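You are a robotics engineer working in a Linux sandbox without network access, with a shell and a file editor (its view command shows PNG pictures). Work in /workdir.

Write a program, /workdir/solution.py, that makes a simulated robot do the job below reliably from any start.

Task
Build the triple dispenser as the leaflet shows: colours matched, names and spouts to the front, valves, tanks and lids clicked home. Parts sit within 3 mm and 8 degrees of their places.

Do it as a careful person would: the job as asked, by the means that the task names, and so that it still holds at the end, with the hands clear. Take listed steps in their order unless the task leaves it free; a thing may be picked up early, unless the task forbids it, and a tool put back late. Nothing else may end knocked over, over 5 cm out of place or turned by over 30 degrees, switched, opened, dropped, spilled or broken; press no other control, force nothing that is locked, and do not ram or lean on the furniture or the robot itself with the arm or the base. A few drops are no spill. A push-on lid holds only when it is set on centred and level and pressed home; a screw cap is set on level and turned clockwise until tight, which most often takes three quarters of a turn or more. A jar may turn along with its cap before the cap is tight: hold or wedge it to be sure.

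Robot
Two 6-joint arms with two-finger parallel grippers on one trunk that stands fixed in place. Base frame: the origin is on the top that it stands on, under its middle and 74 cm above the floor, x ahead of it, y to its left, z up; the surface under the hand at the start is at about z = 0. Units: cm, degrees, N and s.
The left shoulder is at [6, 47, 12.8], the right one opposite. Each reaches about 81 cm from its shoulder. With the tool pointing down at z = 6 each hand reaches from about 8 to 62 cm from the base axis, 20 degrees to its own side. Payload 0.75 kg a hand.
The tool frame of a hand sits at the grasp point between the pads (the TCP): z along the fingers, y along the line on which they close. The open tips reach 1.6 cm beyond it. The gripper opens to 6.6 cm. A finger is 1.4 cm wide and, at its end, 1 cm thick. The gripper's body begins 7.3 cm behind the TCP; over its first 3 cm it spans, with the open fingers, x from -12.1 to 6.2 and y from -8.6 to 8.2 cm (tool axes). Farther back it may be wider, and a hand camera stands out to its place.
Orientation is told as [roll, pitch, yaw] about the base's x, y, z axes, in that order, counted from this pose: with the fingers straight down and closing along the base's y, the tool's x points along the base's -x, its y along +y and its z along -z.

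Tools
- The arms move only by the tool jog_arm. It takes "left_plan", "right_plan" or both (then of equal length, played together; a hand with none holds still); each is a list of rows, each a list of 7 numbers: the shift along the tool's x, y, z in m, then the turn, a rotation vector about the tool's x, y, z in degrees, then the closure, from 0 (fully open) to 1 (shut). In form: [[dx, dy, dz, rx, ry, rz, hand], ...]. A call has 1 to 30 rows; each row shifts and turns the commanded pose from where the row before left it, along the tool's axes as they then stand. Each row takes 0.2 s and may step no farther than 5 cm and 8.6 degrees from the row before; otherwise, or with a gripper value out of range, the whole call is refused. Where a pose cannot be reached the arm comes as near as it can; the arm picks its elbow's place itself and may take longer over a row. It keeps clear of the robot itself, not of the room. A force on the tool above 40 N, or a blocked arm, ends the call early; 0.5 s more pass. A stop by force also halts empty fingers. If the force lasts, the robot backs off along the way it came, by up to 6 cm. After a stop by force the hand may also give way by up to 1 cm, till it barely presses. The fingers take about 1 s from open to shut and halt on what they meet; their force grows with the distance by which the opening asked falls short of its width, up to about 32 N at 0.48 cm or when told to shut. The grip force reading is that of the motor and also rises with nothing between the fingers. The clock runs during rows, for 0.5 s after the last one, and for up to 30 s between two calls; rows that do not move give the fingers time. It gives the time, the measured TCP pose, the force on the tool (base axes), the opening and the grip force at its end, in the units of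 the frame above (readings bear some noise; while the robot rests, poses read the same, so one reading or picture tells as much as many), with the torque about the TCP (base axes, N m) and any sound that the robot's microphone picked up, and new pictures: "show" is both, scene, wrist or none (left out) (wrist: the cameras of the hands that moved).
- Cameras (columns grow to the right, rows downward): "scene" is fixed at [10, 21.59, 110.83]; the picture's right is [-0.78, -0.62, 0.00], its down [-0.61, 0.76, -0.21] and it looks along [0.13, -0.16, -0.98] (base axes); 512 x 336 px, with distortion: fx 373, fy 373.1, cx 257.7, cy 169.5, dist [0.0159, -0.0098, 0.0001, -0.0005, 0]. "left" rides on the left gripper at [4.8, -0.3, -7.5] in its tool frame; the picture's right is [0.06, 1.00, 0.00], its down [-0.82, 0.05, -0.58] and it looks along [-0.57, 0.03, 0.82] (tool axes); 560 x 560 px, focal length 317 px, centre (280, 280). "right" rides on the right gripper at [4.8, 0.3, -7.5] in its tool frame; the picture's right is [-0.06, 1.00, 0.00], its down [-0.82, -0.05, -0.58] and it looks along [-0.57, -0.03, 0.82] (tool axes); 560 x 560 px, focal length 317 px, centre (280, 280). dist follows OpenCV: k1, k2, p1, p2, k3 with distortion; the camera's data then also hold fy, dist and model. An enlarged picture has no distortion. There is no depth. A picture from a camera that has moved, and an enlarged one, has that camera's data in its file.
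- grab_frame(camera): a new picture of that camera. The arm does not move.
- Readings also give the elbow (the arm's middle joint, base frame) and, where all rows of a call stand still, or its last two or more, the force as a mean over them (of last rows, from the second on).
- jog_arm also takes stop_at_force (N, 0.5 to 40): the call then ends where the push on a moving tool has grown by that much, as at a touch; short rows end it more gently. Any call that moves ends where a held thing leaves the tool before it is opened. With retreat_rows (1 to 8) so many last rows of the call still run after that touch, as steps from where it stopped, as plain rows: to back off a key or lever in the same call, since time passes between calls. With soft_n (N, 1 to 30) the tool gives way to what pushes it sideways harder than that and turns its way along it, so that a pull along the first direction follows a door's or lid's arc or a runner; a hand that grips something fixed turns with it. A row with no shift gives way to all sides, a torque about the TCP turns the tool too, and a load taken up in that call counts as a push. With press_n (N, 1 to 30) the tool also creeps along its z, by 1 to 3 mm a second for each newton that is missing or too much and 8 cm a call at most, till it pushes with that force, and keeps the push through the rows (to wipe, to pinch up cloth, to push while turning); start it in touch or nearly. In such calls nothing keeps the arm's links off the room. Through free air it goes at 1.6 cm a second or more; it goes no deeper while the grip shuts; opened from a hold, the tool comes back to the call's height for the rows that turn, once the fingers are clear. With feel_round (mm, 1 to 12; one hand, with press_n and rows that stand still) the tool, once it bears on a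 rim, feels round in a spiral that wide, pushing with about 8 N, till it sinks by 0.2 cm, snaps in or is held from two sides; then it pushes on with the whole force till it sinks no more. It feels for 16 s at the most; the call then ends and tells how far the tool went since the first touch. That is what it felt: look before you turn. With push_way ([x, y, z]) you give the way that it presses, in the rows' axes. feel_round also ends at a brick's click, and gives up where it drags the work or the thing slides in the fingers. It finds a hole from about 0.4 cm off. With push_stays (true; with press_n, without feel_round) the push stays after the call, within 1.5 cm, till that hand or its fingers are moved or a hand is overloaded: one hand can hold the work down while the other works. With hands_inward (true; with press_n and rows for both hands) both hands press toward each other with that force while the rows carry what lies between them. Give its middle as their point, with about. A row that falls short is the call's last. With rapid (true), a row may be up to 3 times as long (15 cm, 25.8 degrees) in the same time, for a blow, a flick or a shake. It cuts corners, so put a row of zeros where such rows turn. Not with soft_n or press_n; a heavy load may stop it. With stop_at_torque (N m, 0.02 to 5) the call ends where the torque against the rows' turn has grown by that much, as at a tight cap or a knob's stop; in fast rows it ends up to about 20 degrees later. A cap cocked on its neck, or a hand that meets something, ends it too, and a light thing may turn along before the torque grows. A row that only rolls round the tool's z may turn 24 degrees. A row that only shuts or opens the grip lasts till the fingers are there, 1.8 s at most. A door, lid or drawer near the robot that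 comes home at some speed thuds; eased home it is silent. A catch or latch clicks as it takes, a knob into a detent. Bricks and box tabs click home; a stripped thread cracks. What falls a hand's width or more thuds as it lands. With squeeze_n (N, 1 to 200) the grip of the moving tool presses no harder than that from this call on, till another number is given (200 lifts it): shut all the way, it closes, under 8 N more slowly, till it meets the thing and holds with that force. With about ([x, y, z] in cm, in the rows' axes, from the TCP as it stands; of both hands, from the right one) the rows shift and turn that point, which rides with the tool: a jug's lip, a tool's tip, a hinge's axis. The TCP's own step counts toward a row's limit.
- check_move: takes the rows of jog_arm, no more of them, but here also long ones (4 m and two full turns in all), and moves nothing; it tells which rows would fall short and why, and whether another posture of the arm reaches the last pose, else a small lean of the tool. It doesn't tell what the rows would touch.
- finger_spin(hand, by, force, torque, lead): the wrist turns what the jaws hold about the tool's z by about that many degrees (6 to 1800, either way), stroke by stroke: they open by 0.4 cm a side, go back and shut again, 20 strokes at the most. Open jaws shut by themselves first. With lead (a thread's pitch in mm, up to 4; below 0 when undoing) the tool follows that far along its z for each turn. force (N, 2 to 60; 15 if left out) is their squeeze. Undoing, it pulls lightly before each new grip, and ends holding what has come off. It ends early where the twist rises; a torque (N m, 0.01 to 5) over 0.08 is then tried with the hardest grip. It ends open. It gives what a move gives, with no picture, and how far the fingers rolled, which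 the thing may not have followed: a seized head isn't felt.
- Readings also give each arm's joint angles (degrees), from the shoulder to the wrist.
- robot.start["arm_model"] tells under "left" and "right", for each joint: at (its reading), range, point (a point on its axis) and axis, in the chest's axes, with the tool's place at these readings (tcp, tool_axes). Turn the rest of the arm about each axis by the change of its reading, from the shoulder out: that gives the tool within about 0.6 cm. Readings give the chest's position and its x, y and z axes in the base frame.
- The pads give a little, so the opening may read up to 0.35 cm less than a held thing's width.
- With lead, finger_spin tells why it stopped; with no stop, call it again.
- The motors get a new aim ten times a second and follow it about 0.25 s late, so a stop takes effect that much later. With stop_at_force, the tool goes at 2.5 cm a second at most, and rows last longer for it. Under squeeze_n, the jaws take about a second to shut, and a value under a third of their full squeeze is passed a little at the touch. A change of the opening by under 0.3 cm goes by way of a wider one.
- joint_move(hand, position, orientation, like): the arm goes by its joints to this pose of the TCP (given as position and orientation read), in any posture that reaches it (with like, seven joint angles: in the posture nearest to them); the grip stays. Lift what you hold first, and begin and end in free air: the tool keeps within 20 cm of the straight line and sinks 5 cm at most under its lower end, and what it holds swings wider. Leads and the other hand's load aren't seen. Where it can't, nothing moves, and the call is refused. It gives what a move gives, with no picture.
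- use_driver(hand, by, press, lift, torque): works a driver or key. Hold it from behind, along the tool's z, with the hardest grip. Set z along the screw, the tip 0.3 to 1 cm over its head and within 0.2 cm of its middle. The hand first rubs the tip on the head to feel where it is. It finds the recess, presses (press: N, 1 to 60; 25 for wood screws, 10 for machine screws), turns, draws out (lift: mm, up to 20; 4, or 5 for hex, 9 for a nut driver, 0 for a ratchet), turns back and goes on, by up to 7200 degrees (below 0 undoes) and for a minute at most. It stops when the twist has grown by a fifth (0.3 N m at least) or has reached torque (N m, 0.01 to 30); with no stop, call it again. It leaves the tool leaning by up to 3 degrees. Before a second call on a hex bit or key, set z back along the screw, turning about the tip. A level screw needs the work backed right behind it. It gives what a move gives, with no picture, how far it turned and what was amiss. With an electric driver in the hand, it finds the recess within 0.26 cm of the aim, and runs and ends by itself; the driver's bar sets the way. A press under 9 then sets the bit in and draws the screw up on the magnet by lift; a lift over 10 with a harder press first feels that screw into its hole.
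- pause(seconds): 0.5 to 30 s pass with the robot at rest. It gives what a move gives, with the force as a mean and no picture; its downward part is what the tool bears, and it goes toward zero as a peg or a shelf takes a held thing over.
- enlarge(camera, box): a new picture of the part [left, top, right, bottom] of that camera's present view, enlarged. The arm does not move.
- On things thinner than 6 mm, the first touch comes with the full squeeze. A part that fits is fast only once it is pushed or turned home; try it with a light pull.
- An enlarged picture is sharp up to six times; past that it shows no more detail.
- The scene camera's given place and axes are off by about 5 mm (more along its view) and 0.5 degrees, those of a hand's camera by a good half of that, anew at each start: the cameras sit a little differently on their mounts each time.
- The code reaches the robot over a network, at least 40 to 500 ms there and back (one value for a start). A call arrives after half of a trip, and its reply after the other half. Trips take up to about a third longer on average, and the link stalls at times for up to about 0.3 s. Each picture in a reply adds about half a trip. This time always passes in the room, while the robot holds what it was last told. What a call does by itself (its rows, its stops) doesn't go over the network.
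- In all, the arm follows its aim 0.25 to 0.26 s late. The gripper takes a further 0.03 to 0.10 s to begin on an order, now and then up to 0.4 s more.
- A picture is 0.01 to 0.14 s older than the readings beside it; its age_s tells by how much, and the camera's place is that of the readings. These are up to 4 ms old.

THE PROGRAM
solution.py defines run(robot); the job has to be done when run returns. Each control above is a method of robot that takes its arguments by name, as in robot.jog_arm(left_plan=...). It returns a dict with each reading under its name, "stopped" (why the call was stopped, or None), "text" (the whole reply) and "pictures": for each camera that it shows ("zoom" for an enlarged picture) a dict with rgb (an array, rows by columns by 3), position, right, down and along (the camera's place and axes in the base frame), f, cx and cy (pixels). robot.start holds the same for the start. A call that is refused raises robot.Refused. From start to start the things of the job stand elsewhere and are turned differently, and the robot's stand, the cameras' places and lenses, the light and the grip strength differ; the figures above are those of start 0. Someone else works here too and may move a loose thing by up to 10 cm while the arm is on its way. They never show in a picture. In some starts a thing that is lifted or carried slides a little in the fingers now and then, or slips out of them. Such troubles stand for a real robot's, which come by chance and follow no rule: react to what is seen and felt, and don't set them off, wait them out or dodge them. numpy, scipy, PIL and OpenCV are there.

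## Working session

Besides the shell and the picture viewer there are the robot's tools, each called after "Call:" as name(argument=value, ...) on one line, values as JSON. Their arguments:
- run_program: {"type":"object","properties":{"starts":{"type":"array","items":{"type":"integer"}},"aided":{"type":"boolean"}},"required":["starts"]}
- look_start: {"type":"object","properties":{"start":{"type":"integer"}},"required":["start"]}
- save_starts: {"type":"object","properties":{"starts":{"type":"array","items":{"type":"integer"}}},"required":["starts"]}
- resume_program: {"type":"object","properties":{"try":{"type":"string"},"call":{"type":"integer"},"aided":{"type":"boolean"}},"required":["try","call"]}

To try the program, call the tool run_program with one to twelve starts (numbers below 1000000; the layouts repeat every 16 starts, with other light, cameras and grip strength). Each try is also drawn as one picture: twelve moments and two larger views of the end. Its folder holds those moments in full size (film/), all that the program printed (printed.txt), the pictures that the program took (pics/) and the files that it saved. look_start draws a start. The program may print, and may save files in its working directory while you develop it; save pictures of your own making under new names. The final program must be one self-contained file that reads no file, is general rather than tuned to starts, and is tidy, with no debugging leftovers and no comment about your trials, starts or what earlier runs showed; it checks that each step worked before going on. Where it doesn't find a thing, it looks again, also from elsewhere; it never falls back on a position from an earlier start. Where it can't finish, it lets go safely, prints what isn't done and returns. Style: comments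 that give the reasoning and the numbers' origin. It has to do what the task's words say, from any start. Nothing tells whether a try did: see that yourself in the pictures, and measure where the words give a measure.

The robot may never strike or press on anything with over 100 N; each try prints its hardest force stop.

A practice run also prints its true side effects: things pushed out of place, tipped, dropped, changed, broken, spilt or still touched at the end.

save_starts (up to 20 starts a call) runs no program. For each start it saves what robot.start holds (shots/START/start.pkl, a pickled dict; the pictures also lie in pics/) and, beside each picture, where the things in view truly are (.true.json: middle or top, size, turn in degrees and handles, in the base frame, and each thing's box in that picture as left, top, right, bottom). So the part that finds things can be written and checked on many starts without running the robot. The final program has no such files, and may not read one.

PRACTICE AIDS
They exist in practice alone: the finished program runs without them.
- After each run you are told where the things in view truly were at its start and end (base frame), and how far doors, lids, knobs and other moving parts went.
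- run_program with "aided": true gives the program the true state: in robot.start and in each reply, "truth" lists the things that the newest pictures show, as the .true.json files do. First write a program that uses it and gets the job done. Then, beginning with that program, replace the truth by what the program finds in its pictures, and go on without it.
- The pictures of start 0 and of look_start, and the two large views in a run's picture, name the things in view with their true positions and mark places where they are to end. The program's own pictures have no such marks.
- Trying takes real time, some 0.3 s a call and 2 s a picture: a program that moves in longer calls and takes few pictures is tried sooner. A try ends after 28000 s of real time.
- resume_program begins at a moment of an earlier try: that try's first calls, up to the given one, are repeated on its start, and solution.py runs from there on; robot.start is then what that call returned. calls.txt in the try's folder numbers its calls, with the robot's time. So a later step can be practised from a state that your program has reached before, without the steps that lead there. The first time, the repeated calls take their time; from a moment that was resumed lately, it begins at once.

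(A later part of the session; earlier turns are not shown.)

Call:
resume_program(try="038_start114", call=354, aided=true)

```text
start 114: the program ran to its end; ended at 1400 s after 548 calls; force stops 0; side effects: none; picture: runs/040_start114/film.png
truly, at the start (base frame, cm): name plate middle [41.2, 0.3, 1.2], turned -171.0 degrees; rubber seal middle [59.3, 54.8, 0.5], turned 147.0 degrees; strainer middle [50.4, -15.5, 1.5], turned -110.0 degrees; name plate middle [16.5, -9.5, 1.2], turned 164.0 degrees; rubber seal middle [47.3, 29.0, 0.5], turned -23.0 degrees; strainer middle [44.7, -25.7, 1.5], turned -166.0 degrees; name plate middle [42.3, 5.5, 1.2], turned 2.0 degrees; rubber seal middle [47.2, 59.6, 0.5], turned 26.0 degrees; strainer middle [47.7, -7.2, 1.5], turned 91.0 degrees; dosing valve middle [26.6, 56.5, 2.6], turned -108.0 degrees; dispenser tank middle [34.0, 42.4, 4.0], turned -87.0 degrees; tank lid middle [25.7, -23.2, 1.2], turned -142.0 degrees; dosing valve middle [17.6, 32.8, 2.6], turned -79.0 degrees; dispenser tank middle [48.1, 44.1, 4.0], turned -105.0 degrees; tank lid middle [26.4, -5.5, 1.2], turned -80.0 degrees; dosing valve middle [21.9, 43.6, 2.6], turned -81.0 degrees
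truly, at the end (base frame, cm): dosing valve middle [30.2, 23.5, 5.4], turned -90.0 degrees; dispenser tank middle [31.5, 23.5, 10.4], turned -126.0 degrees; tank lid middle [31.5, 23.5, 14.8], turned -61.0 degrees; dosing valve middle [30.2, 15.0, 5.4], turned -90.0 degrees; dispenser tank middle [31.5, 15.0, 10.4], turned -161.0 degrees; tank lid middle [31.5, 15.0, 14.8], turned -79.0 degrees; dosing valve middle [30.2, 6.5, 5.4], turned -90.0 degrees; dispenser tank middle [31.5, 6.5, 10.4], turned -144.0 degrees; tank lid middle [31.5, 6.5, 14.8], turned -101.0 degrees; dispenser leaflet middle [62.9, 15.0, 13.3], turned -90.0 degrees
before ['snap', 'snap', 'snap']
blue strainer ['snap', 'snap', 'pop'] ['snap']; orange strainer ['snap'] []; blue lid ['snap', 'pop'] ['snap']; green lid ['snap'] []; orange lid ['snap'] []; blue lid ['pop'] ['snap']; green lid [] []; orange lid [] []; blue lid ['pop'] ['snap']; green lid [] []; orange lid [] []; blue lid ['pop'] ['snap']; green lid [] []; orange lid ['pop'] ['snap'];
```

```bash
cd /workdir; cat runs/040_start114/exp.txt | sed 's/0\.00/0/g; s/  */ /g' | grep -v "un4" | head -64; grep -n "HEARD" runs/040_start114/detail.txt | head -5
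```

```text
blue strainer
 push dq [-0.02 0.73 -0.09 0.08 0.16 -0.03] dp [ 0.03 -0 -0.40] h -0 Fz 8.0 ['snap', 'snap']
 un1 dq [-0.01 0.02 -0 -0 -0.02 -0.01] dp [ 0 -0.01 -0.01] h -0.01 Fz 4.3 ['pop']
 un2 dq [-0.01 0.01 -0.05 -0 0.04 -0.01] dp [ 0 -0.01 0.02] h 0.01 Fz 1.7 []
 un3 dq [-0.03 -0.21 0.06 0.10 -0.04 -0.05] dp [-0 0.03 0.10] h 0.11 Fz -0.5 []
orange strainer
 push dq [-0.02 0.55 0.10 0.02 -0.35 -0.02] dp [ 0.06 -0.11 -0.52] h 0.02 Fz 2.8 ['snap']
 un1 dq [ 0.02 0.08 -0.35 0 0.26 0.02] dp [ 0.03 -0.02 0.11] h 0.13 Fz -1.4 []
 un2 dq [-0 -0.03 0.06 -0 -0.02 -0] dp [-0.01 0.01 0] h 0.13 Fz -0.0 []
 un3 dq [-0.01 -0.06 0.01 0.01 0.25 -0] dp [-0.05 0.08 0.05] h 0.18 Fz -2.3 []
blue lid
 push dq [0.03 0.90 0.10 0.07 0.10 0.02] dp [ 0.01 0.05 -0.60] h -0.08 Fz 7.7 ['snap']
 un1 dq [ 0.01 0.07 -0.06 0 -0 0.01] dp [ 0.03 -0.02 -0.01] h -0.09 Fz 6.1 ['pop']
 un2 dq [ 0.05 -0.08 0.04 -0.10 0.04 0.06] dp [-0.03 0.02 0.03] h -0.06 Fz 0.0 []
 un3 dq [ 0.05 -0.37 -0.11 0.02 -0.02 0.04] dp [0.05 0 0.28] h 0.22 Fz 0.2 []
green lid
 push dq [ 0.06 0.90 -0.04 -0.02 0.16 0.05] dp [ 0.03 0.01 -0.61] h -0.11 Fz 5.8 ['snap']
 un1 dq [-0.02 0 -0.07 0.03 0.27 -0.02] dp [-0.04 0.05 0.04] h -0.07 Fz -1.4 []
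 un2 dq [ 0.01 0.04 -0.12 0.10 0.06 0] dp [0.05 0 0.03] h -0.04 Fz 0.4 []
 un3 dq [ 0 -0.33 0.11 -0.19 -0.25 0.02] dp [-0.04 -0.06 0.18] h 0.14 Fz 0.1 []
orange lid
 push dq [-0.01 0.77 -0.01 -0.05 0.04 -0.01] dp [-0 -0.04 -0.64] h -0.12 Fz 3.7 ['snap']
 un1 dq [ 0 0.03 -0.09 0.01 0.15 0] dp [-0.01 0.02 0.02] h -0.10 Fz -0.2 []
 un2 dq [-0.05 -0.13 0.23 0.09 -0.30 -0.04] dp [ 0 -0.02 -0.01] h -0.11 Fz 5.9 []
 un3 dq [-0.04 -0.02 -0.09 0.01 0.31 -0.04] dp [-0.07 0.05 0.07] h -0.04 Fz -0.4 []
blue lid
 push dq [ 0.01 0.96 0.06 -0.03 -0.11 0.02] dp [ 0.05 -0.05 -0.61] h -0.14 Fz 8.0 ['pop']
 un1 dq [ 0 0.03 -0.05 0.10 0.13 0.09] dp [0.01 0.04 0.01] h -0.13 Fz 5.0 []
 un2 dq [-0.02 -0.01 -0.03 -0 0.04 -0.02] dp [-0.01 -0.01 0.02] h -0.10 Fz 0.7 []
 un3 dq [ 0.03 -0.33 0 -0.09 0.12 0.05] dp [-0.06 0.03 0.20] h 0.10 Fz -1.7 []
green lid
 push dq [ 0 0.85 -0.18 0.02 0.03 -0] dp [ 0.08 -0.08 -0.52] h -0.07 Fz 6.9 []
 un1 dq [ 0 0.03 -0.04 0 0.01 0] dp [ 0.01 -0.01 0] h -0.07 Fz 8.3 []
 un2 dq [-0 -0.06 0.04 -0 0.01 -0] dp [-0.02 0.02 0.02] h -0.05 Fz 2.2 []
 un3 dq [-0.02 -0.32 0.15 0.06 -0.05 -0.03] dp [-0.04 0.06 0.15] h 0.10 Fz -0.1 []
orange lid
 push dq [ 0 0.50 0.15 -0.08 -0.25 -0.01] dp [ 0.01 -0.07 -0.50] h -0.05 Fz 2.5 []
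 un1 dq [-0.01 0.19 -0.32 0.01 0.33 -0.01] dp [-0 -0 0.01] h -0.04 Fz 1.8 []
 un2 dq [ 0 -0.03 0.05 -0.01 -0.12 -0] dp [ 0.01 -0.02 -0] h -0.04 Fz 2.9 []
 un3 dq [ 0.05 -0.05 -0.01 0.01 0.26 0.05] dp [-0.01 0.10 0.05] h 0.01 Fz -2.0 []
blue lid
 push dq [ 0.05 1.05 -0.04 -0.12 -0.11 0.07] dp [ 0.08 -0.10 -0.62] h -0.11 Fz 5.5 ['pop']
 un1 dq [ 0 -0.02 -0.03 -0 0.15 0] dp [-0.03 0.03 0.03] h -0.08 Fz 1.6 []
 un2 dq [-0 0.01 -0.03 0 -0.08 -0] dp [ 0.03 -0.03 0.01] h -0.07 Fz 0.3 []
 un3 dq [-0.07 -0.43 -0.06 0.11 -0.01 -0.09] dp [ 0 -0.01 0.29] h 0.22 Fz -0.7 []
green lid
 push dq [ 0.02 0.70 0.05 -0.08 -0.03 0.02] dp [ 0.01 -0.04 -0.53] h -0.07 Fz 5.5 []
 un1 dq [-0.02 0.02 -0.07 0.02 0.14 -0.02] dp [-0.02 0.01 0.02] h -0.05 Fz 3.2 []
 un2 dq [-0.02 0.02 -0.07 0.02 0.14 -0.02] dp [-0.02 0.01 0.02] h -0.03 Fz -1.2 []
 un3 dq [-0.03 -0.38 0.10 -0.05 -0.02 -0.02] dp [-0.07 0.02 0.22] h 0.19 Fz -0.6 []
orange lid
 push dq [ 0 0.31 0.04 0.01 -0.15 0] dp [ 0.04 -0.05 -0.28] h -0.04 Fz 2.3 []
 un1 dq [-0 0.14 -0.26 0.01 0.22 -0] dp [ 0.01 -0.02 0.02] h -0.02 Fz 0.3 []
 un2 dq [ 0.01 -0.02 0.03 0 -0.01 0.01] dp [-0 0.01 -0] h -0.02 Fz 0.9 []
 un3 dq [ 0.02 -0.39 -0.11 -0.02 0.09 0.02] dp [-0.01 0.02 0.38] h 0.35 Fz 0.0 []
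blue lid
 push dq [-0.01 1.11 -0.07 0.07 0.06 -0.02] dp [ 0.07 -0.04 -0.64] h -0.10 Fz 8.2 []
 un1 dq [-0.04 0.02 -0.05 0.10 0.12 -0.05] dp [-0.01 0.02 0.01] h -0.09 Fz 2.0 ['pop']
 un2 dq [-0.02 0.01 -0.04 0 -0.17 -0.02] dp [ 0.05 -0.06 0.01] h -0.08 Fz -0.3 []
 un3 dq [ 0.01 -0.39 -0.03 -0.20 0.21 0.04] dp [-0.11 0.01 0.25] h 0.17 Fz -0.4 []
green lid
 push dq [-0.10 0.96 -0.15 0.11 0.39 -0.11] dp [-0.04 -0 -0.61] h -0.09 Fz 4.9 []
 un1 dq [ 0 0.02 -0.07 0 0.05 0] dp [ 0.01 -0.01 0.02] h -0.07 Fz 3.7 []
 un2 dq [ 0.02 -0.06 0.07 -0.02 -0.12 0.02] dp [ 0.01 -0 -0] h -0.07 Fz 3.1 []
207:   HEARD snap, snap c519
208:   HEARD pop c520
220:   HEARD snap c534
232:   HEARD snap c544
380:   HEARD snap c675
```

```bash
cd /workdir && ls && wc -l src/*.py dev/full.py
```

```text
an1.pkl
an1.py
an1.txt
an2.py
an3.py
an4.py
an5.py
an6.py
ba.pkl
ba.py
ba2.pkl
ba2.py
base0.pkl
bases.pkl
build.py
cal.pkl
cal_base.py
cal_fing.py
cal_fing2.py
capv.py
chk.py
dbg.py
detail.txt
dev
e.py
ed.py
hv.py
hv2.py
montage.py
pics
plan_test.py
rect.py
resume.txt
runs
shots
sim.py
solution.py
src
src_v1
src_v2
start0
t.py
t1.py
t2.py
v
    79 src/10_geom.py
   139 src/20_models.py
   233 src/30_vision.py
   348 src/40_arm.py
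   272 src/50_eye.py
   241 src/60_plan.py
   197 src/70_scene.py
   258 src/80_job.py
   270 src/90_build.py
     9 src/99_run.py
   131 dev/full.py
  2177 total
```

```bash
cd /workdir && cat src/80_job.py
```

```text
# ---------------------------------------------------------------------------
# The hands' work: taking a part, setting it down, and fitting it.
# ---------------------------------------------------------------------------

# Where each kind of part ends: its x and z in the dispenser's axes; the heights over
# that at which it meets the rim or the stub that guides it, below which it counts
# as in (heights read up to 0.4 too high) and at which it is let go; whether it
# clicks home, and whether it needs an enlarged picture. The parts high on a column
# are let go early: 2 N sideways up there would lever the valve out of its catch.
Seat = collections.namedtuple("Seat", "x z entry inside release clicks fine")
SEATS = {"plate": Seat(SLOT_X, FLOOR, SLOT_RIM, 0.5, 0.08, False, True),
         "valve": Seat(0, DECK, SOCKET_RIM, 0.35, 0.15, True, True),
         "seal": Seat(0, DECK + 3.6, 1.6, 0.8, 0.12, False, True),
         "tank": Seat(0, DECK + 3.6, 0.75, 0.5, 0.25, True, False),
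         "strainer": Seat(0, DECK + 9.8, 1.8, 1.6, 1.25, False, False),
         "lid": Seat(0, DECK + 10.8, 2.0, 1.6, 1.2, True, False)}
# How far apart the finger tips are to press on a part: on its rim, or shut on its middle.
TIPS_APART = {"seal": 1.7, "tank": 3.8, "strainer": 3.8, "lid": 0.0}
APPROACH = 3.3     # the careful descent begins this far above the entry
# Play and chamfer catch a part that is up to 0.17 cm off. After two misses, the aim goes round the place by this much.
DETOURS = ((0, 0), (0, 0), (0.14, 0), (-0.14, 0), (0, 0.14), (0, -0.14))


def pinch(kind):
    """The place between the pads where a part is held, in the tool's axes."""
    return shift(z=TIP - HOLDS[kind].depth)


class Hands(Bench):
    def seat(self, kind, column):
        return shift(SEATS[kind].x, self.columns[column], SEATS[kind].z)

    def measure(self, eye, part, doubt):
        """Fits a loose part again in the eye's picture. As it stands on the table, this also tells the hand's height."""
        part.pose[2, 3] = 0
        expect, own = eye.expectation(part.pose, False), spread(doubt, doubt, 0.05, 0.3, 0.3, 8 * doubt)
        fit = eye.fit(part.solids, expect, own, eye.scene(self.things(but=part)) + eye.fingers())
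        if fit.support < 0.55 or fit.hits < 15:
            self.forget(part)
            raise Trouble(f"the {part} is not where it was")
        self.calibration.update(expect, fit, own + MODEL_ERROR * 4)
        part.shift_to(eye.arm.camera() @ fit.pose)

    def pick(self, part, move):
        side, hold, opening = move.side, HOLDS[part.kind], gape(part, move.grasp)
        arm, eye = self.arms[side], self.eyes[side]
        arm.closure = 1 - opening / 6.6
        high = lifted(part.pose @ move.grasp, max(CRUISE + 0.5 - hold.height, HOVER + 2), side)
        self.travel(side, shift(z=HOVER) @ part.pose @ move.grasp if high is None else forward(high, side))
        # Someone may have moved the part, or put another beside it.
        eye.look()
        self.notice(eye)
        self.measure(eye, part, 0.7)
        goal = part.pose @ move.grasp
        if station_cost(self.room(but=part), side, goal, opening) + self.guard(side, goal) == np.inf:
            raise Trouble(f"there is no room for the hand at the {part}")
        arm.line(shift(z=HOVER) @ part.pose @ move.grasp)
        eye.look()
        self.measure(eye, part, 0.25)
        goal, point = part.pose @ move.grasp, pinch(part.kind)[:3, 3]
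        arm.approach(goal, point, 0.6)
        arm.lower(goal, point, 0.05, 0.6, 0.6)
        if arm.height(goal, point) > 0.45:
            raise Trouble(f"the fingers met something over the {part}")
        arm.grip(0)
        if abs(arm.opening - width(part, move.grasp)) > 0.5:
            raise Trouble(f"the fingers did not close on the {part}")
        self.forget(part)
        # The pads centre and align the part; along them it stays as it stood.
        miss = untwist(inv(arm.pose() @ pinch(part.kind)) @ goal @ pinch(part.kind)) * (1, 0, 1, 0, 1, 0)
        part.pose = pinch(part.kind) @ twist(miss) @ inv(move.grasp @ pinch(part.kind))
        self.held, part.cov = part, np.zeros((6, 6))
        arm.rise(HOVER)
        eye.look()
        self.measure_held(eye, doubt=4)

    def measure_held(self, eye, view=None, doubt=1):
        """Fits the part in the hand, starting from where it last was. If it is
        not there, it has slid along the pads or pivoted on them, and is sought."""
        part, view, mount = self.held, view or eye.view, eye.arm.mount()
        others = eye.scene(self.things()) + eye.fingers()
        carry = adjoint(inv(part.pose) @ pinch(part.kind))

        def attempt(slip, doubt):
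            cov = part.cov + carry @ spread(*np.multiply((0.04, 0.012, 0.035, 0.13, 0.4, 0.17), doubt)) @ carry.T
            pose = pinch(part.kind) @ twist(slip) @ inv(pinch(part.kind)) @ part.pose
            return Fit(view, part.solids, inv(mount) @ pose, cov, others, reaches=(12, 8, 5, 3, 3))

        fit = attempt(np.zeros(6), doubt)
        if fit.support < 0.6:
            slips = itertools.product((-0.6, 0, 0.6), (0,), (0, 0.6), (0,), (-14, -7, 0, 7, 14), (0,))
            sought = max((attempt(np.array(slip), 6) for slip in slips), key=lambda fit: fit.hits * fit.support)
            fit = sought if sought.support > 0.7 and sought.hits > fit.hits else fit
        if fit.support > 0.4:
            part.pose, part.cov = mount @ fit.pose, fit.cov

    def sight(self, eye, enlarged=False):
        """Measures the dispenser and the held part in one picture, so that the camera's own errors cancel."""
        view = eye.zoom(apply(eye.arm.pose(), self.held.pose[:3, 3]), 4.2) if enlarged else eye.look()
        self.calibrate(eye, 40, view)
        self.measure_held(eye, view)

    def let_go(self, side, pose, among):
        """Opens the hand and lifts it. The part is then at this pose, and one of that list."""
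        arm, part = self.arms[side], self.held
        opening = gape(part, inv(part.pose))
        self.held, part.pose = None, pose
        among.append(part)
        self.believe()
        arm.grip(opening)
        arm.rise(HOVER)

    def set_down(self, side, place):
        """Stands the held part on the table."""
        arm, part = self.arms[side], self.held
        self.travel(side, shift(z=APPROACH) @ place @ inv(part.pose))
        self.eyes[side].look()
        self.measure_held(self.eyes[side])
        goal, foot = place @ inv(part.pose), part.pose[:3, 3]
        arm.approach(goal, foot, 0.9)
        arm.lower(goal, foot, -0.7, 0.35, 0.3)
        if arm.height(goal, foot) > 0.7:
            raise Trouble(f"something stands where the {part} was to be set down")
        standing = arm.pose() @ part.pose
        self.let_go(side, shift(*standing[:2, 3]) @ turn(z=heading(standing)), self.sightings)

    def insert(self, side, column, place):
        """Brings the held part to its place, given in the dispenser's axes."""
        arm, eye, part = self.arms[side], self.eyes[side], self.held
        seat = SEATS[part.kind]

        def aim(detour=(0, 0)):
            """The tool's pose that seats the part, and the part's foot on the tool."""
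            tool = self.calibration.base() @ place @ inv(part.pose)
            return shift(*apply(turn(z=heading(tool)), (*detour, 0))) @ tool, part.pose[:3, 3]

        def height():
            return arm.height(*aim())

        def start_over():
            arm.line(shift(z=seat.entry + APPROACH + 1.3 - height()) @ arm.pose())
            arm.line(shift(z=seat.entry + APPROACH) @ aim()[0])

        def descend(detour):
            """Gives whether the part has gone in. One that misses stands at its entry."""
            arm.approach(*aim(detour), seat.entry + 1)
            self.sight(eye, seat.fine)
            snaps = self.sounds.count("snap")
            # Once the part is guided, steering would only lean on the column.
            free = arm.lower(*aim(detour), seat.entry - 0.1, 0.37, 0.6) and arm.lower(*aim(), seat.release, 0.4)
            stuck = height()
            # On a chamfer it takes about 10 N to slide the part, and the wrist with it, into line.
            if not free and stuck > seat.release + 0.2 and arm.press(aim()[1], lambda: height() < stuck - 0.15, 12):
                arm.lower(*aim(), seat.release, 0.4)
            return height() < seat.inside or self.sounds.count("snap") > snaps

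        self.travel(side, shift(z=seat.entry + APPROACH) @ aim()[0])
        for detour in DETOURS:
            self.sight(eye)
            if posture_cost(inverse(aim()[0], side)) == np.inf:
                raise Trouble(f"the {part} has turned too far in the fingers")
            error = arm.error(*aim())
            if norm(error[:2]) > 0.45 or norm(error[3:]) > 2:
                start_over()
                self.sight(eye)
            owed = self.clicks_owed()
            if descend(detour):
                part.column, foot = column, part.pose[:3, 3]
                if part.kind == "valve":
                    arm.press(foot, lambda: self.clicks_owed() < owed, 14)
                part.clicked = self.clicks_owed() < owed
                return self.let_go(side, place, self.fitted)
            start_over()
        raise Trouble(f"the {part} does not go in")

    def clicks_owed(self):
        """How many of the catches that ought to hold by now have not been heard to."""
        return sum(SEATS[part.kind].clicks for part in self.fitted) - self.sounds.count("snap") + self.sounds.count("pop")

    def reach_over(self, part, options, opening, height):
        """Brings a hand this high over a fitted part and looks. `options` lists, for each
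        tilt, poses of the tool in the part's axes; gives the arm, the tilt and the pose chosen."""
        pose, room, best = self.calibration.base() @ part.pose, self.room(), (np.inf, None, None, None)
        for tilt, side in itertools.product(options, SHOULDERS):
            extra = abs(tilt) / 12 + 3 * (side in self.parked) + 1.5 * part.failures[side, tilt]
            cost, option = best_station(room, side, shift(z=0.6) @ pose, options[tilt], opening, best[0] - extra)
            if cost + extra < best[0]:
                best = cost + extra, side, tilt, option
        _, side, tilt, option = best
        if not side:
            raise Trouble(f"no hand reaches the {part}")
        part.failures[side, tilt] += 1      # until it is heard to click
        self.arms[side].closure = 1 - opening / 6.6
        self.travel(side, shift(z=height) @ pose @ option)
        self.eyes[side].look()
        self.calibrate(self.eyes[side], 40)
        return self.arms[side], tilt, option

    def press_top(self, part, done):
        """Presses on a part with the finger tips. Unlike a grip, they do
        not hold it off the middle as its catch draws it home."""
        top = part.corners[:, 2].max()

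        def edge(tilt):
            return np.array([-0.7 * np.sign(tilt), 0, TIP])

        options = {tilt: [shift(z=top) @ turn(z=yaw) @ turn(y=tilt) @ DOWN @ shift(*-edge(tilt)) for yaw in range(0, 360, 20)]
                   for tilt in TILTS}
        arm, tilt, option = self.reach_over(part, options, TIPS_APART[part.kind], APPROACH + 0.3)
        goal = self.calibration.base() @ part.pose @ option
        arm.approach(goal, edge(tilt), 1.6)
        # A centimetre of aim gives about 12 N, and a catch takes at 2 to 5 N.
        arm.tap(goal, edge(tilt), done, (0.4, 0.7, 1.0) if SEATS[part.kind].clicks else (0.2,))
        arm.rise(HOVER - 1)
        return self.eyes[arm.side]

    def seated(self, eye, part):
        """Looks whether a part that does not click lies in its place. Gives how far it is
        off, in shares of the 3 mm and 8 degrees allowed, or None if it is not there at all."""
        eye.look()
        self.calibrate(eye, 40)
        others = eye.scene(self.loose + self.dispenser([other for other in self.fitted if other is not part])) + eye.fingers()
        pose = inv(eye.arm.camera()) @ self.calibration.base() @ part.pose
        if part.kind == "plate":
            # Its outline merges with its rim's, but the slot leaves it no play, and an empty slot is dark.
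            return 0.0 if eye.view.coverage(part.solids[0], pose, others) > 0.6 else None
        fit = Fit(eye.view, part.solids, pose, spread(0.1, 0.1, 0.4, 4, 4, 2), others, reaches=(14, 8, 5, 3, 3))
        if fit.seen > 25 and fit.support < 0.3:
            return None
        # What the picture leaves in doubt is not held against the part.
        off = np.abs(fit.change)
        return ((off - np.sqrt(np.diag(fit.cov))) / (0.3, 0.3, 0.3, 8, 8, 8)).max()

    def press_below(self, part, done):
        """Takes hold of a valve or a tank in the column and pushes it down; a catch takes
        only if its own part is pushed. The hand leans in from the front, clear of the lid,
        and holds a valve 1.3 cm before its middle, clear of the tank."""
        point, ahead = pinch(part.kind)[:3, 3], -1.3 if part.kind == "valve" else 0.0
        options = {tilt: [shift(ahead, 0, 2.2) @ turn(y=tilt) @ DOWN @ shift(*-point)] for tilt in (-32, -40, -48, -56)}
        top = max(other.pose[2, 3] + other.corners[:, 2].max() for other in self.fitted if other.column == part.column)
        clear = max(top - part.pose[2, 3] + 0.5, APPROACH)
        arm, _, option = self.reach_over(part, options, 6.6, clear)

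        def goal():
            return self.calibration.base() @ part.pose @ option

        arm.line(shift(z=APPROACH) @ goal())
        self.eyes[arm.side].look()
        self.calibrate(self.eyes[arm.side], 40)
        arm.approach(goal(), point, 0.9)
        arm.lower(goal(), point, 0.1, 0.4, 0.6)
        arm.grip(0)
        if abs(arm.opening - width(part, option)) < 0.5:
            arm.press(point, done, 12)
        arm.grip(6.6)
        arm.line(shift(z=clear) @ goal())
```

```bash
cd /workdir && cat src/90_build.py src/99_run.py
```

```text
# ---------------------------------------------------------------------------
# The job.
# ---------------------------------------------------------------------------

class Job(Hands):
    def __init__(self, robot):
        super().__init__(robot)
        self.last_place = None      # where the part last handled came from, or fell
        self.excused = 0            # clicks that have been sought in vain
        self.askew = []             # fitted parts that do not look right

    def look_round(self):
        self.find_leaflet(self.find_dispenser())
        for side in SHOULDERS:
            self.calibrate_arm(side)
            self.survey(side)

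    def open_columns(self, kind):
        return [column for column in self.columns
                if not any(part.kind == kind and part.column == column for part in self.fitted)]

    def candidates(self, kind, column):
        """The loose parts that may go to this place."""
        parts = [part for part in self.loose if part.kind == kind and part.colour == PLAIN.get(kind, column)]
        return parts[:len(self.open_columns(kind)) if kind in PLAIN else 1]

    def search(self, kind):
        """Looks for missing parts: round where one was last, and then over the whole table."""
        def found():
            columns = self.open_columns(kind)
            parts = {part for column in columns for part in self.candidates(kind, column)}
            return sum(part.evidence > 15 for part in parts) >= len(columns)

        for yaws in ((-30, 0, 30), (150, 180, 210), (60, 90, 120), (240, 270, 300)):
            if not found() and self.last_place is not None:
                eye = self.look_at(self.last_place, 30, SHOULDERS, yaws)
                if eye:
                    self.notice(eye)
        for side in sorted(SHOULDERS, key=lambda side: side in self.parked):
            if not found():
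                self.survey(side)

    def find_front(self, part):
        """A plate's name shows only from the side, a valve's spout also from above."""
        tried = []

        def dislike(camera):
            way = camera[:3, 3] - part.middle()
            way /= norm(way)
            shallow = 20 * max(0, 0.55 - abs(way @ part.pose[:3, 0])) if part.kind == "plate" else 0
            return shallow + 5 * any(angle_between(way, other) < 20 for other in tried)

        while not part.front_known:
            eye = len(tried) < 4 and self.look_at(part.middle(), 21, SHOULDERS, tilts=(0, -20, 20, -35, 35), dislike=dislike)
            if not eye:
                raise Trouble(f"the front of the {part} is not to be seen")
            tried.append(eye.arm.camera()[:3, 3] - part.middle())
            self.notice(eye)
            if not part.front_known:
                self.measure(eye, part, 0.7)
                eye.read_front(part, self.things(but=part))

    def choose(self, kind):
        """The part and column to do next, with the direct move and a rough cost of going by the table instead."""
        columns, options = self.open_columns(kind), {}
        for column in columns:
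            goal = self.calibration.base() @ self.seat(kind, column)
            for part in self.candidates(kind, column):
                self.find_front(part)
                room = self.room(but=part)
                move = best_move(room, part, part.pose, goal)
                relay = np.inf
                if move.cost > RELAY and (part.relays < 2 or not move.side):
                    relay = RELAY + sum(best_move(room, part, pose, pose).cost for pose in (part.pose, goal)) / 2
                options[part, column] = min(move.cost, relay + 1, 99), move, relay
        if not options:
            raise Trouble(f"no {kind} is to be seen")
        parts = list(dict.fromkeys(part for part, _ in options))
        pairs = min(([pair for pair in zip(parts, order) if pair in options] for order in itertools.permutations(columns)),
                    key=lambda pairs: sum(options[pair][0] - 1000 for pair in pairs))
        # Keeping to one hand saves parking it.
        pair = min(pairs, key=lambda pair: options[pair][0] + 3 * (options[pair][1].side in self.parked))
        return *pair, *options[pair][1:]

    def carry(self, part, move, column=None):
        """Makes a move: into a column, or else to a place on the table."""
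        self.last_place = part.middle()
        place = inv(self.calibration.base()) @ move.goal
        try:
            self.pick(part, move)
            if column:
                self.insert(move.side, column, self.seat(part.kind, column) @ turn(z=heading(place)))
            else:
                part.relays += 1
                self.set_down(move.side, move.goal)
        except Trouble:
            part.failures[move.side, move.tilt] += part in self.loose or part is self.held
            self.recover(move.side)
            raise

    def recover(self, side):
        """Frees a hand after a trouble: a part that it still holds is stood on the table."""
        arm = self.arms[side]
        if self.held:
            arm.send(arm.still(3))
            if abs(arm.opening - width(self.held, inv(self.held.pose))) < 0.6:
                return self.put_aside(side)
            self.last_place, self.held = arm.pose()[:3, 3] * (1, 1, 0), None
        arm.grip(6.6)
        if arm.pose()[2, 3] < CRUISE:
            arm.rise(HOVER + 2)

    def put_aside(self, side):
        """Stands the held part on a free spot near where it came from. If that
        fails three times, it is lowered until it bears on whatever is below."""
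        arm, part, room = self.arms[side], self.held, self.room()
        spots = (shift(*self.last_place[:2]) @ turn(z=bearing) @ shift(x=distance) @ turn(z=yaw)
                 for distance in range(0, 25, 4) for bearing in range(0, 360, 45 if distance else 360) for yaw in range(0, 360, 45))
        tried = []
        for spot in spots:
            tool = spot @ inv(part.pose)
            if (len(tried) < 3 and all(norm(spot[:2, 3] - other) > 3 for other in tried)
                    and room.distance(apply(spot, part.corners)) > 0.8
                    and station_cost(room, side, tool, gape(part, inv(part.pose)), 4) + self.guard(side, tool) < 4):
                tried.append(spot[:2, 3])
                try:
                    return self.set_down(side, spot)
                except Trouble as trouble:
                    print(f"Trying another spot: {trouble}.")
        foot = part.pose[:3, 3]
        arm.lower(shift(z=-apply(arm.pose(), foot)[2]) @ arm.pose(), foot, -0.5, 1.2)
        self.let_go(side, arm.pose() @ part.pose, self.sightings)

    def advance(self, kind):
        """Makes one move towards having all three parts of a kind in place."""
        self.search(kind)
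        part, column, move, relay_cost = self.choose(kind)
        if relay_cost < move.cost:
            room = self.room(but=part)
            relay = best_relay(room, room, part, self.calibration.base() @ self.seat(kind, column))
            if relay.cost < move.cost:
                return self.carry(part, relay)
        if not move.side:
            return self.make_room(part)
        self.carry(part, move, column)
        if not SEATS[kind].clicks:
            self.settle(self.eyes[move.side], part)
        self.secure(column)

    def goal_for(self, part):
        """Roughly where a part is to go; one that fits any column stands for the middle one."""
        column = min(self.columns, key=lambda column: abs(self.columns[column])) if part.kind in PLAIN else part.colour
        return self.calibration.base() @ self.seat(part.kind, column)

    def make_room(self, part):
        """Stands a neighbour elsewhere that keeps the hand from a part."""
        def distance(other):
            return norm((other.middle() - part.middle())[:2]) - other.corners[:, 2].max() / 2

        keep_free = Thing("space", None, part.pose, [Solid(lathe((6, 0), (6, 0.6), n=12))])
        for other in sorted((other for other in self.loose if other is not part and other.relays < 3), key=distance):
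            if distance(other) < 10:
                move = best_relay(self.room(but=other), self.room(but=other, more=[keep_free]), other, self.goal_for(other))
                if move.side:
                    return self.carry(other, move)
        # Perhaps it was seen amiss; it will be looked for afresh.
        self.last_place = part.middle()
        self.forget(part)
        raise Trouble(f"no hand can bring the {part} to its place")

    def settle(self, eye, part):
        """Checks a part that has no catch, if need be from a second place, and taps it if it has not dropped home."""
        place = apply(self.calibration.base(), part.pose[:3, 3])
        off = self.seated(eye, part)
        if off is None or off > 1:
            first = eye.arm.camera()[:3, 3]
            eye = self.look_at(place, 20, [eye.arm.side], dislike=lambda camera: 3 * (norm(camera[:3, 3] - first) < 10)) or eye
            off = self.seated(eye, part)
        if off is not None and off > 1:
            off = self.seated(self.press_top(part, lambda: False), part)
        if off is None:
            self.fitted.remove(part)
            self.last_place = place
            raise Trouble(f"the {part} has not stayed in its place")
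        if off > 1:
            self.askew.append(part)

    def secure(self, column):
        """Presses parts home until no click is owed. A sound does not tell which catch made it, so the
        likeliest go first: a part not yet heard, then the valves, which let go most easily, then the rest."""
        tries = collections.Counter()

        def rank(part):
            here = part.column == column
            return part.clicked * (3 - 2 * here if part.kind == "valve" else 5.4 - 0.3 * here) + 1.5 * tries[part]

        for _ in range(16):
            part = min((part for part in self.fitted if SEATS[part.kind].clicks), key=rank, default=None)
            if self.clicks_owed() <= self.excused or rank(part) > 5.4:
                break
            stack = [other for other in self.fitted if other.column == part.column and other.kind != "plate"]
            start = len(self.sounds)

            def done():
                return self.clicks_owed() <= self.excused or "snap" in self.sounds[start:]

            try:
                (self.press_top if part is stack[-1] and part.kind != "valve" else self.press_below)(part, done)
            except Trouble as trouble:
                print(f"Going on: {trouble}.")
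                for side in set(SHOULDERS) - self.parked:
                    self.recover(side)
            tries[part] += 1
            if "snap" in self.sounds[start:]:
                part.clicked = True
                part.failures.clear()
            if "pop" in self.sounds[start:]:
                column, tries[stack[0]] = part.column, 0
        self.excused = self.clicks_owed()

    def clear_the_way(self):
        """Strainers and lids close to the base are harder to reach once the tanks stand; those are moved first."""
        towers = self.dispenser([Thing(kind, column, self.seat(kind, column))
                                 for kind in ("tank", "lid") for column in self.columns], base=False)
        for part in [part for part in self.loose if part.kind in ("strainer", "lid")]:
            room, later = self.room(but=part), self.room(but=part, more=towers)
            if best_move(later, part, part.pose, part.pose).cost > best_move(room, part, part.pose, part.pose).cost + RELAY:
                # The goal is taken high, clear of the towers, which only stand for what is to come.
                move = best_relay(room, later, part, shift(z=4) @ self.goal_for(part))
                if move.side:
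                    self.carry(part, move)

    def persist(self, action, done, tries):
        """Repeats an action until it is done, or has met with so many troubles."""
        while not done():
            try:
                action()
            except Trouble as trouble:
                tries -= 1
                if not tries or self.held:
                    raise
                print(f"Trying again: {trouble}.")

    def build(self):
        self.look_round()
        for kind in STEPS:
            if kind == "tank":
                try:
                    self.clear_the_way()
                except Trouble as trouble:
                    print(f"Going on: {trouble}.")
            self.persist(lambda: self.advance(kind), lambda: not self.open_columns(kind), 8)
        self.excused = 0
        self.secure(None)

    def finish(self):
        """Lets go, takes both hands away and tells what is not done."""
        for side in set(SHOULDERS) - self.parked:
            try:
                self.recover(side)
                self.park(side)
            except Trouble as trouble:
                print(f"The {side} hand stays where it is: {trouble}.")
        undone = [f"{column} {kind}" for kind in STEPS for column in self.open_columns(kind)]
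        undone += [f"{part.column} {part.kind} (askew)" for part in self.askew]
        if self.clicks_owed() > 0:
            undone.append(f"{self.clicks_owed()} of the catches")
        print("Not done: " + ", ".join(undone) + "." if undone or not self.columns else "The dispenser is built.")


def run(robot):
    job = Job(robot)
    try:
        job.build()
    except (Trouble, robot.Refused) as trouble:
        print(f"Giving up: {trouble}.")
    job.finish()
```

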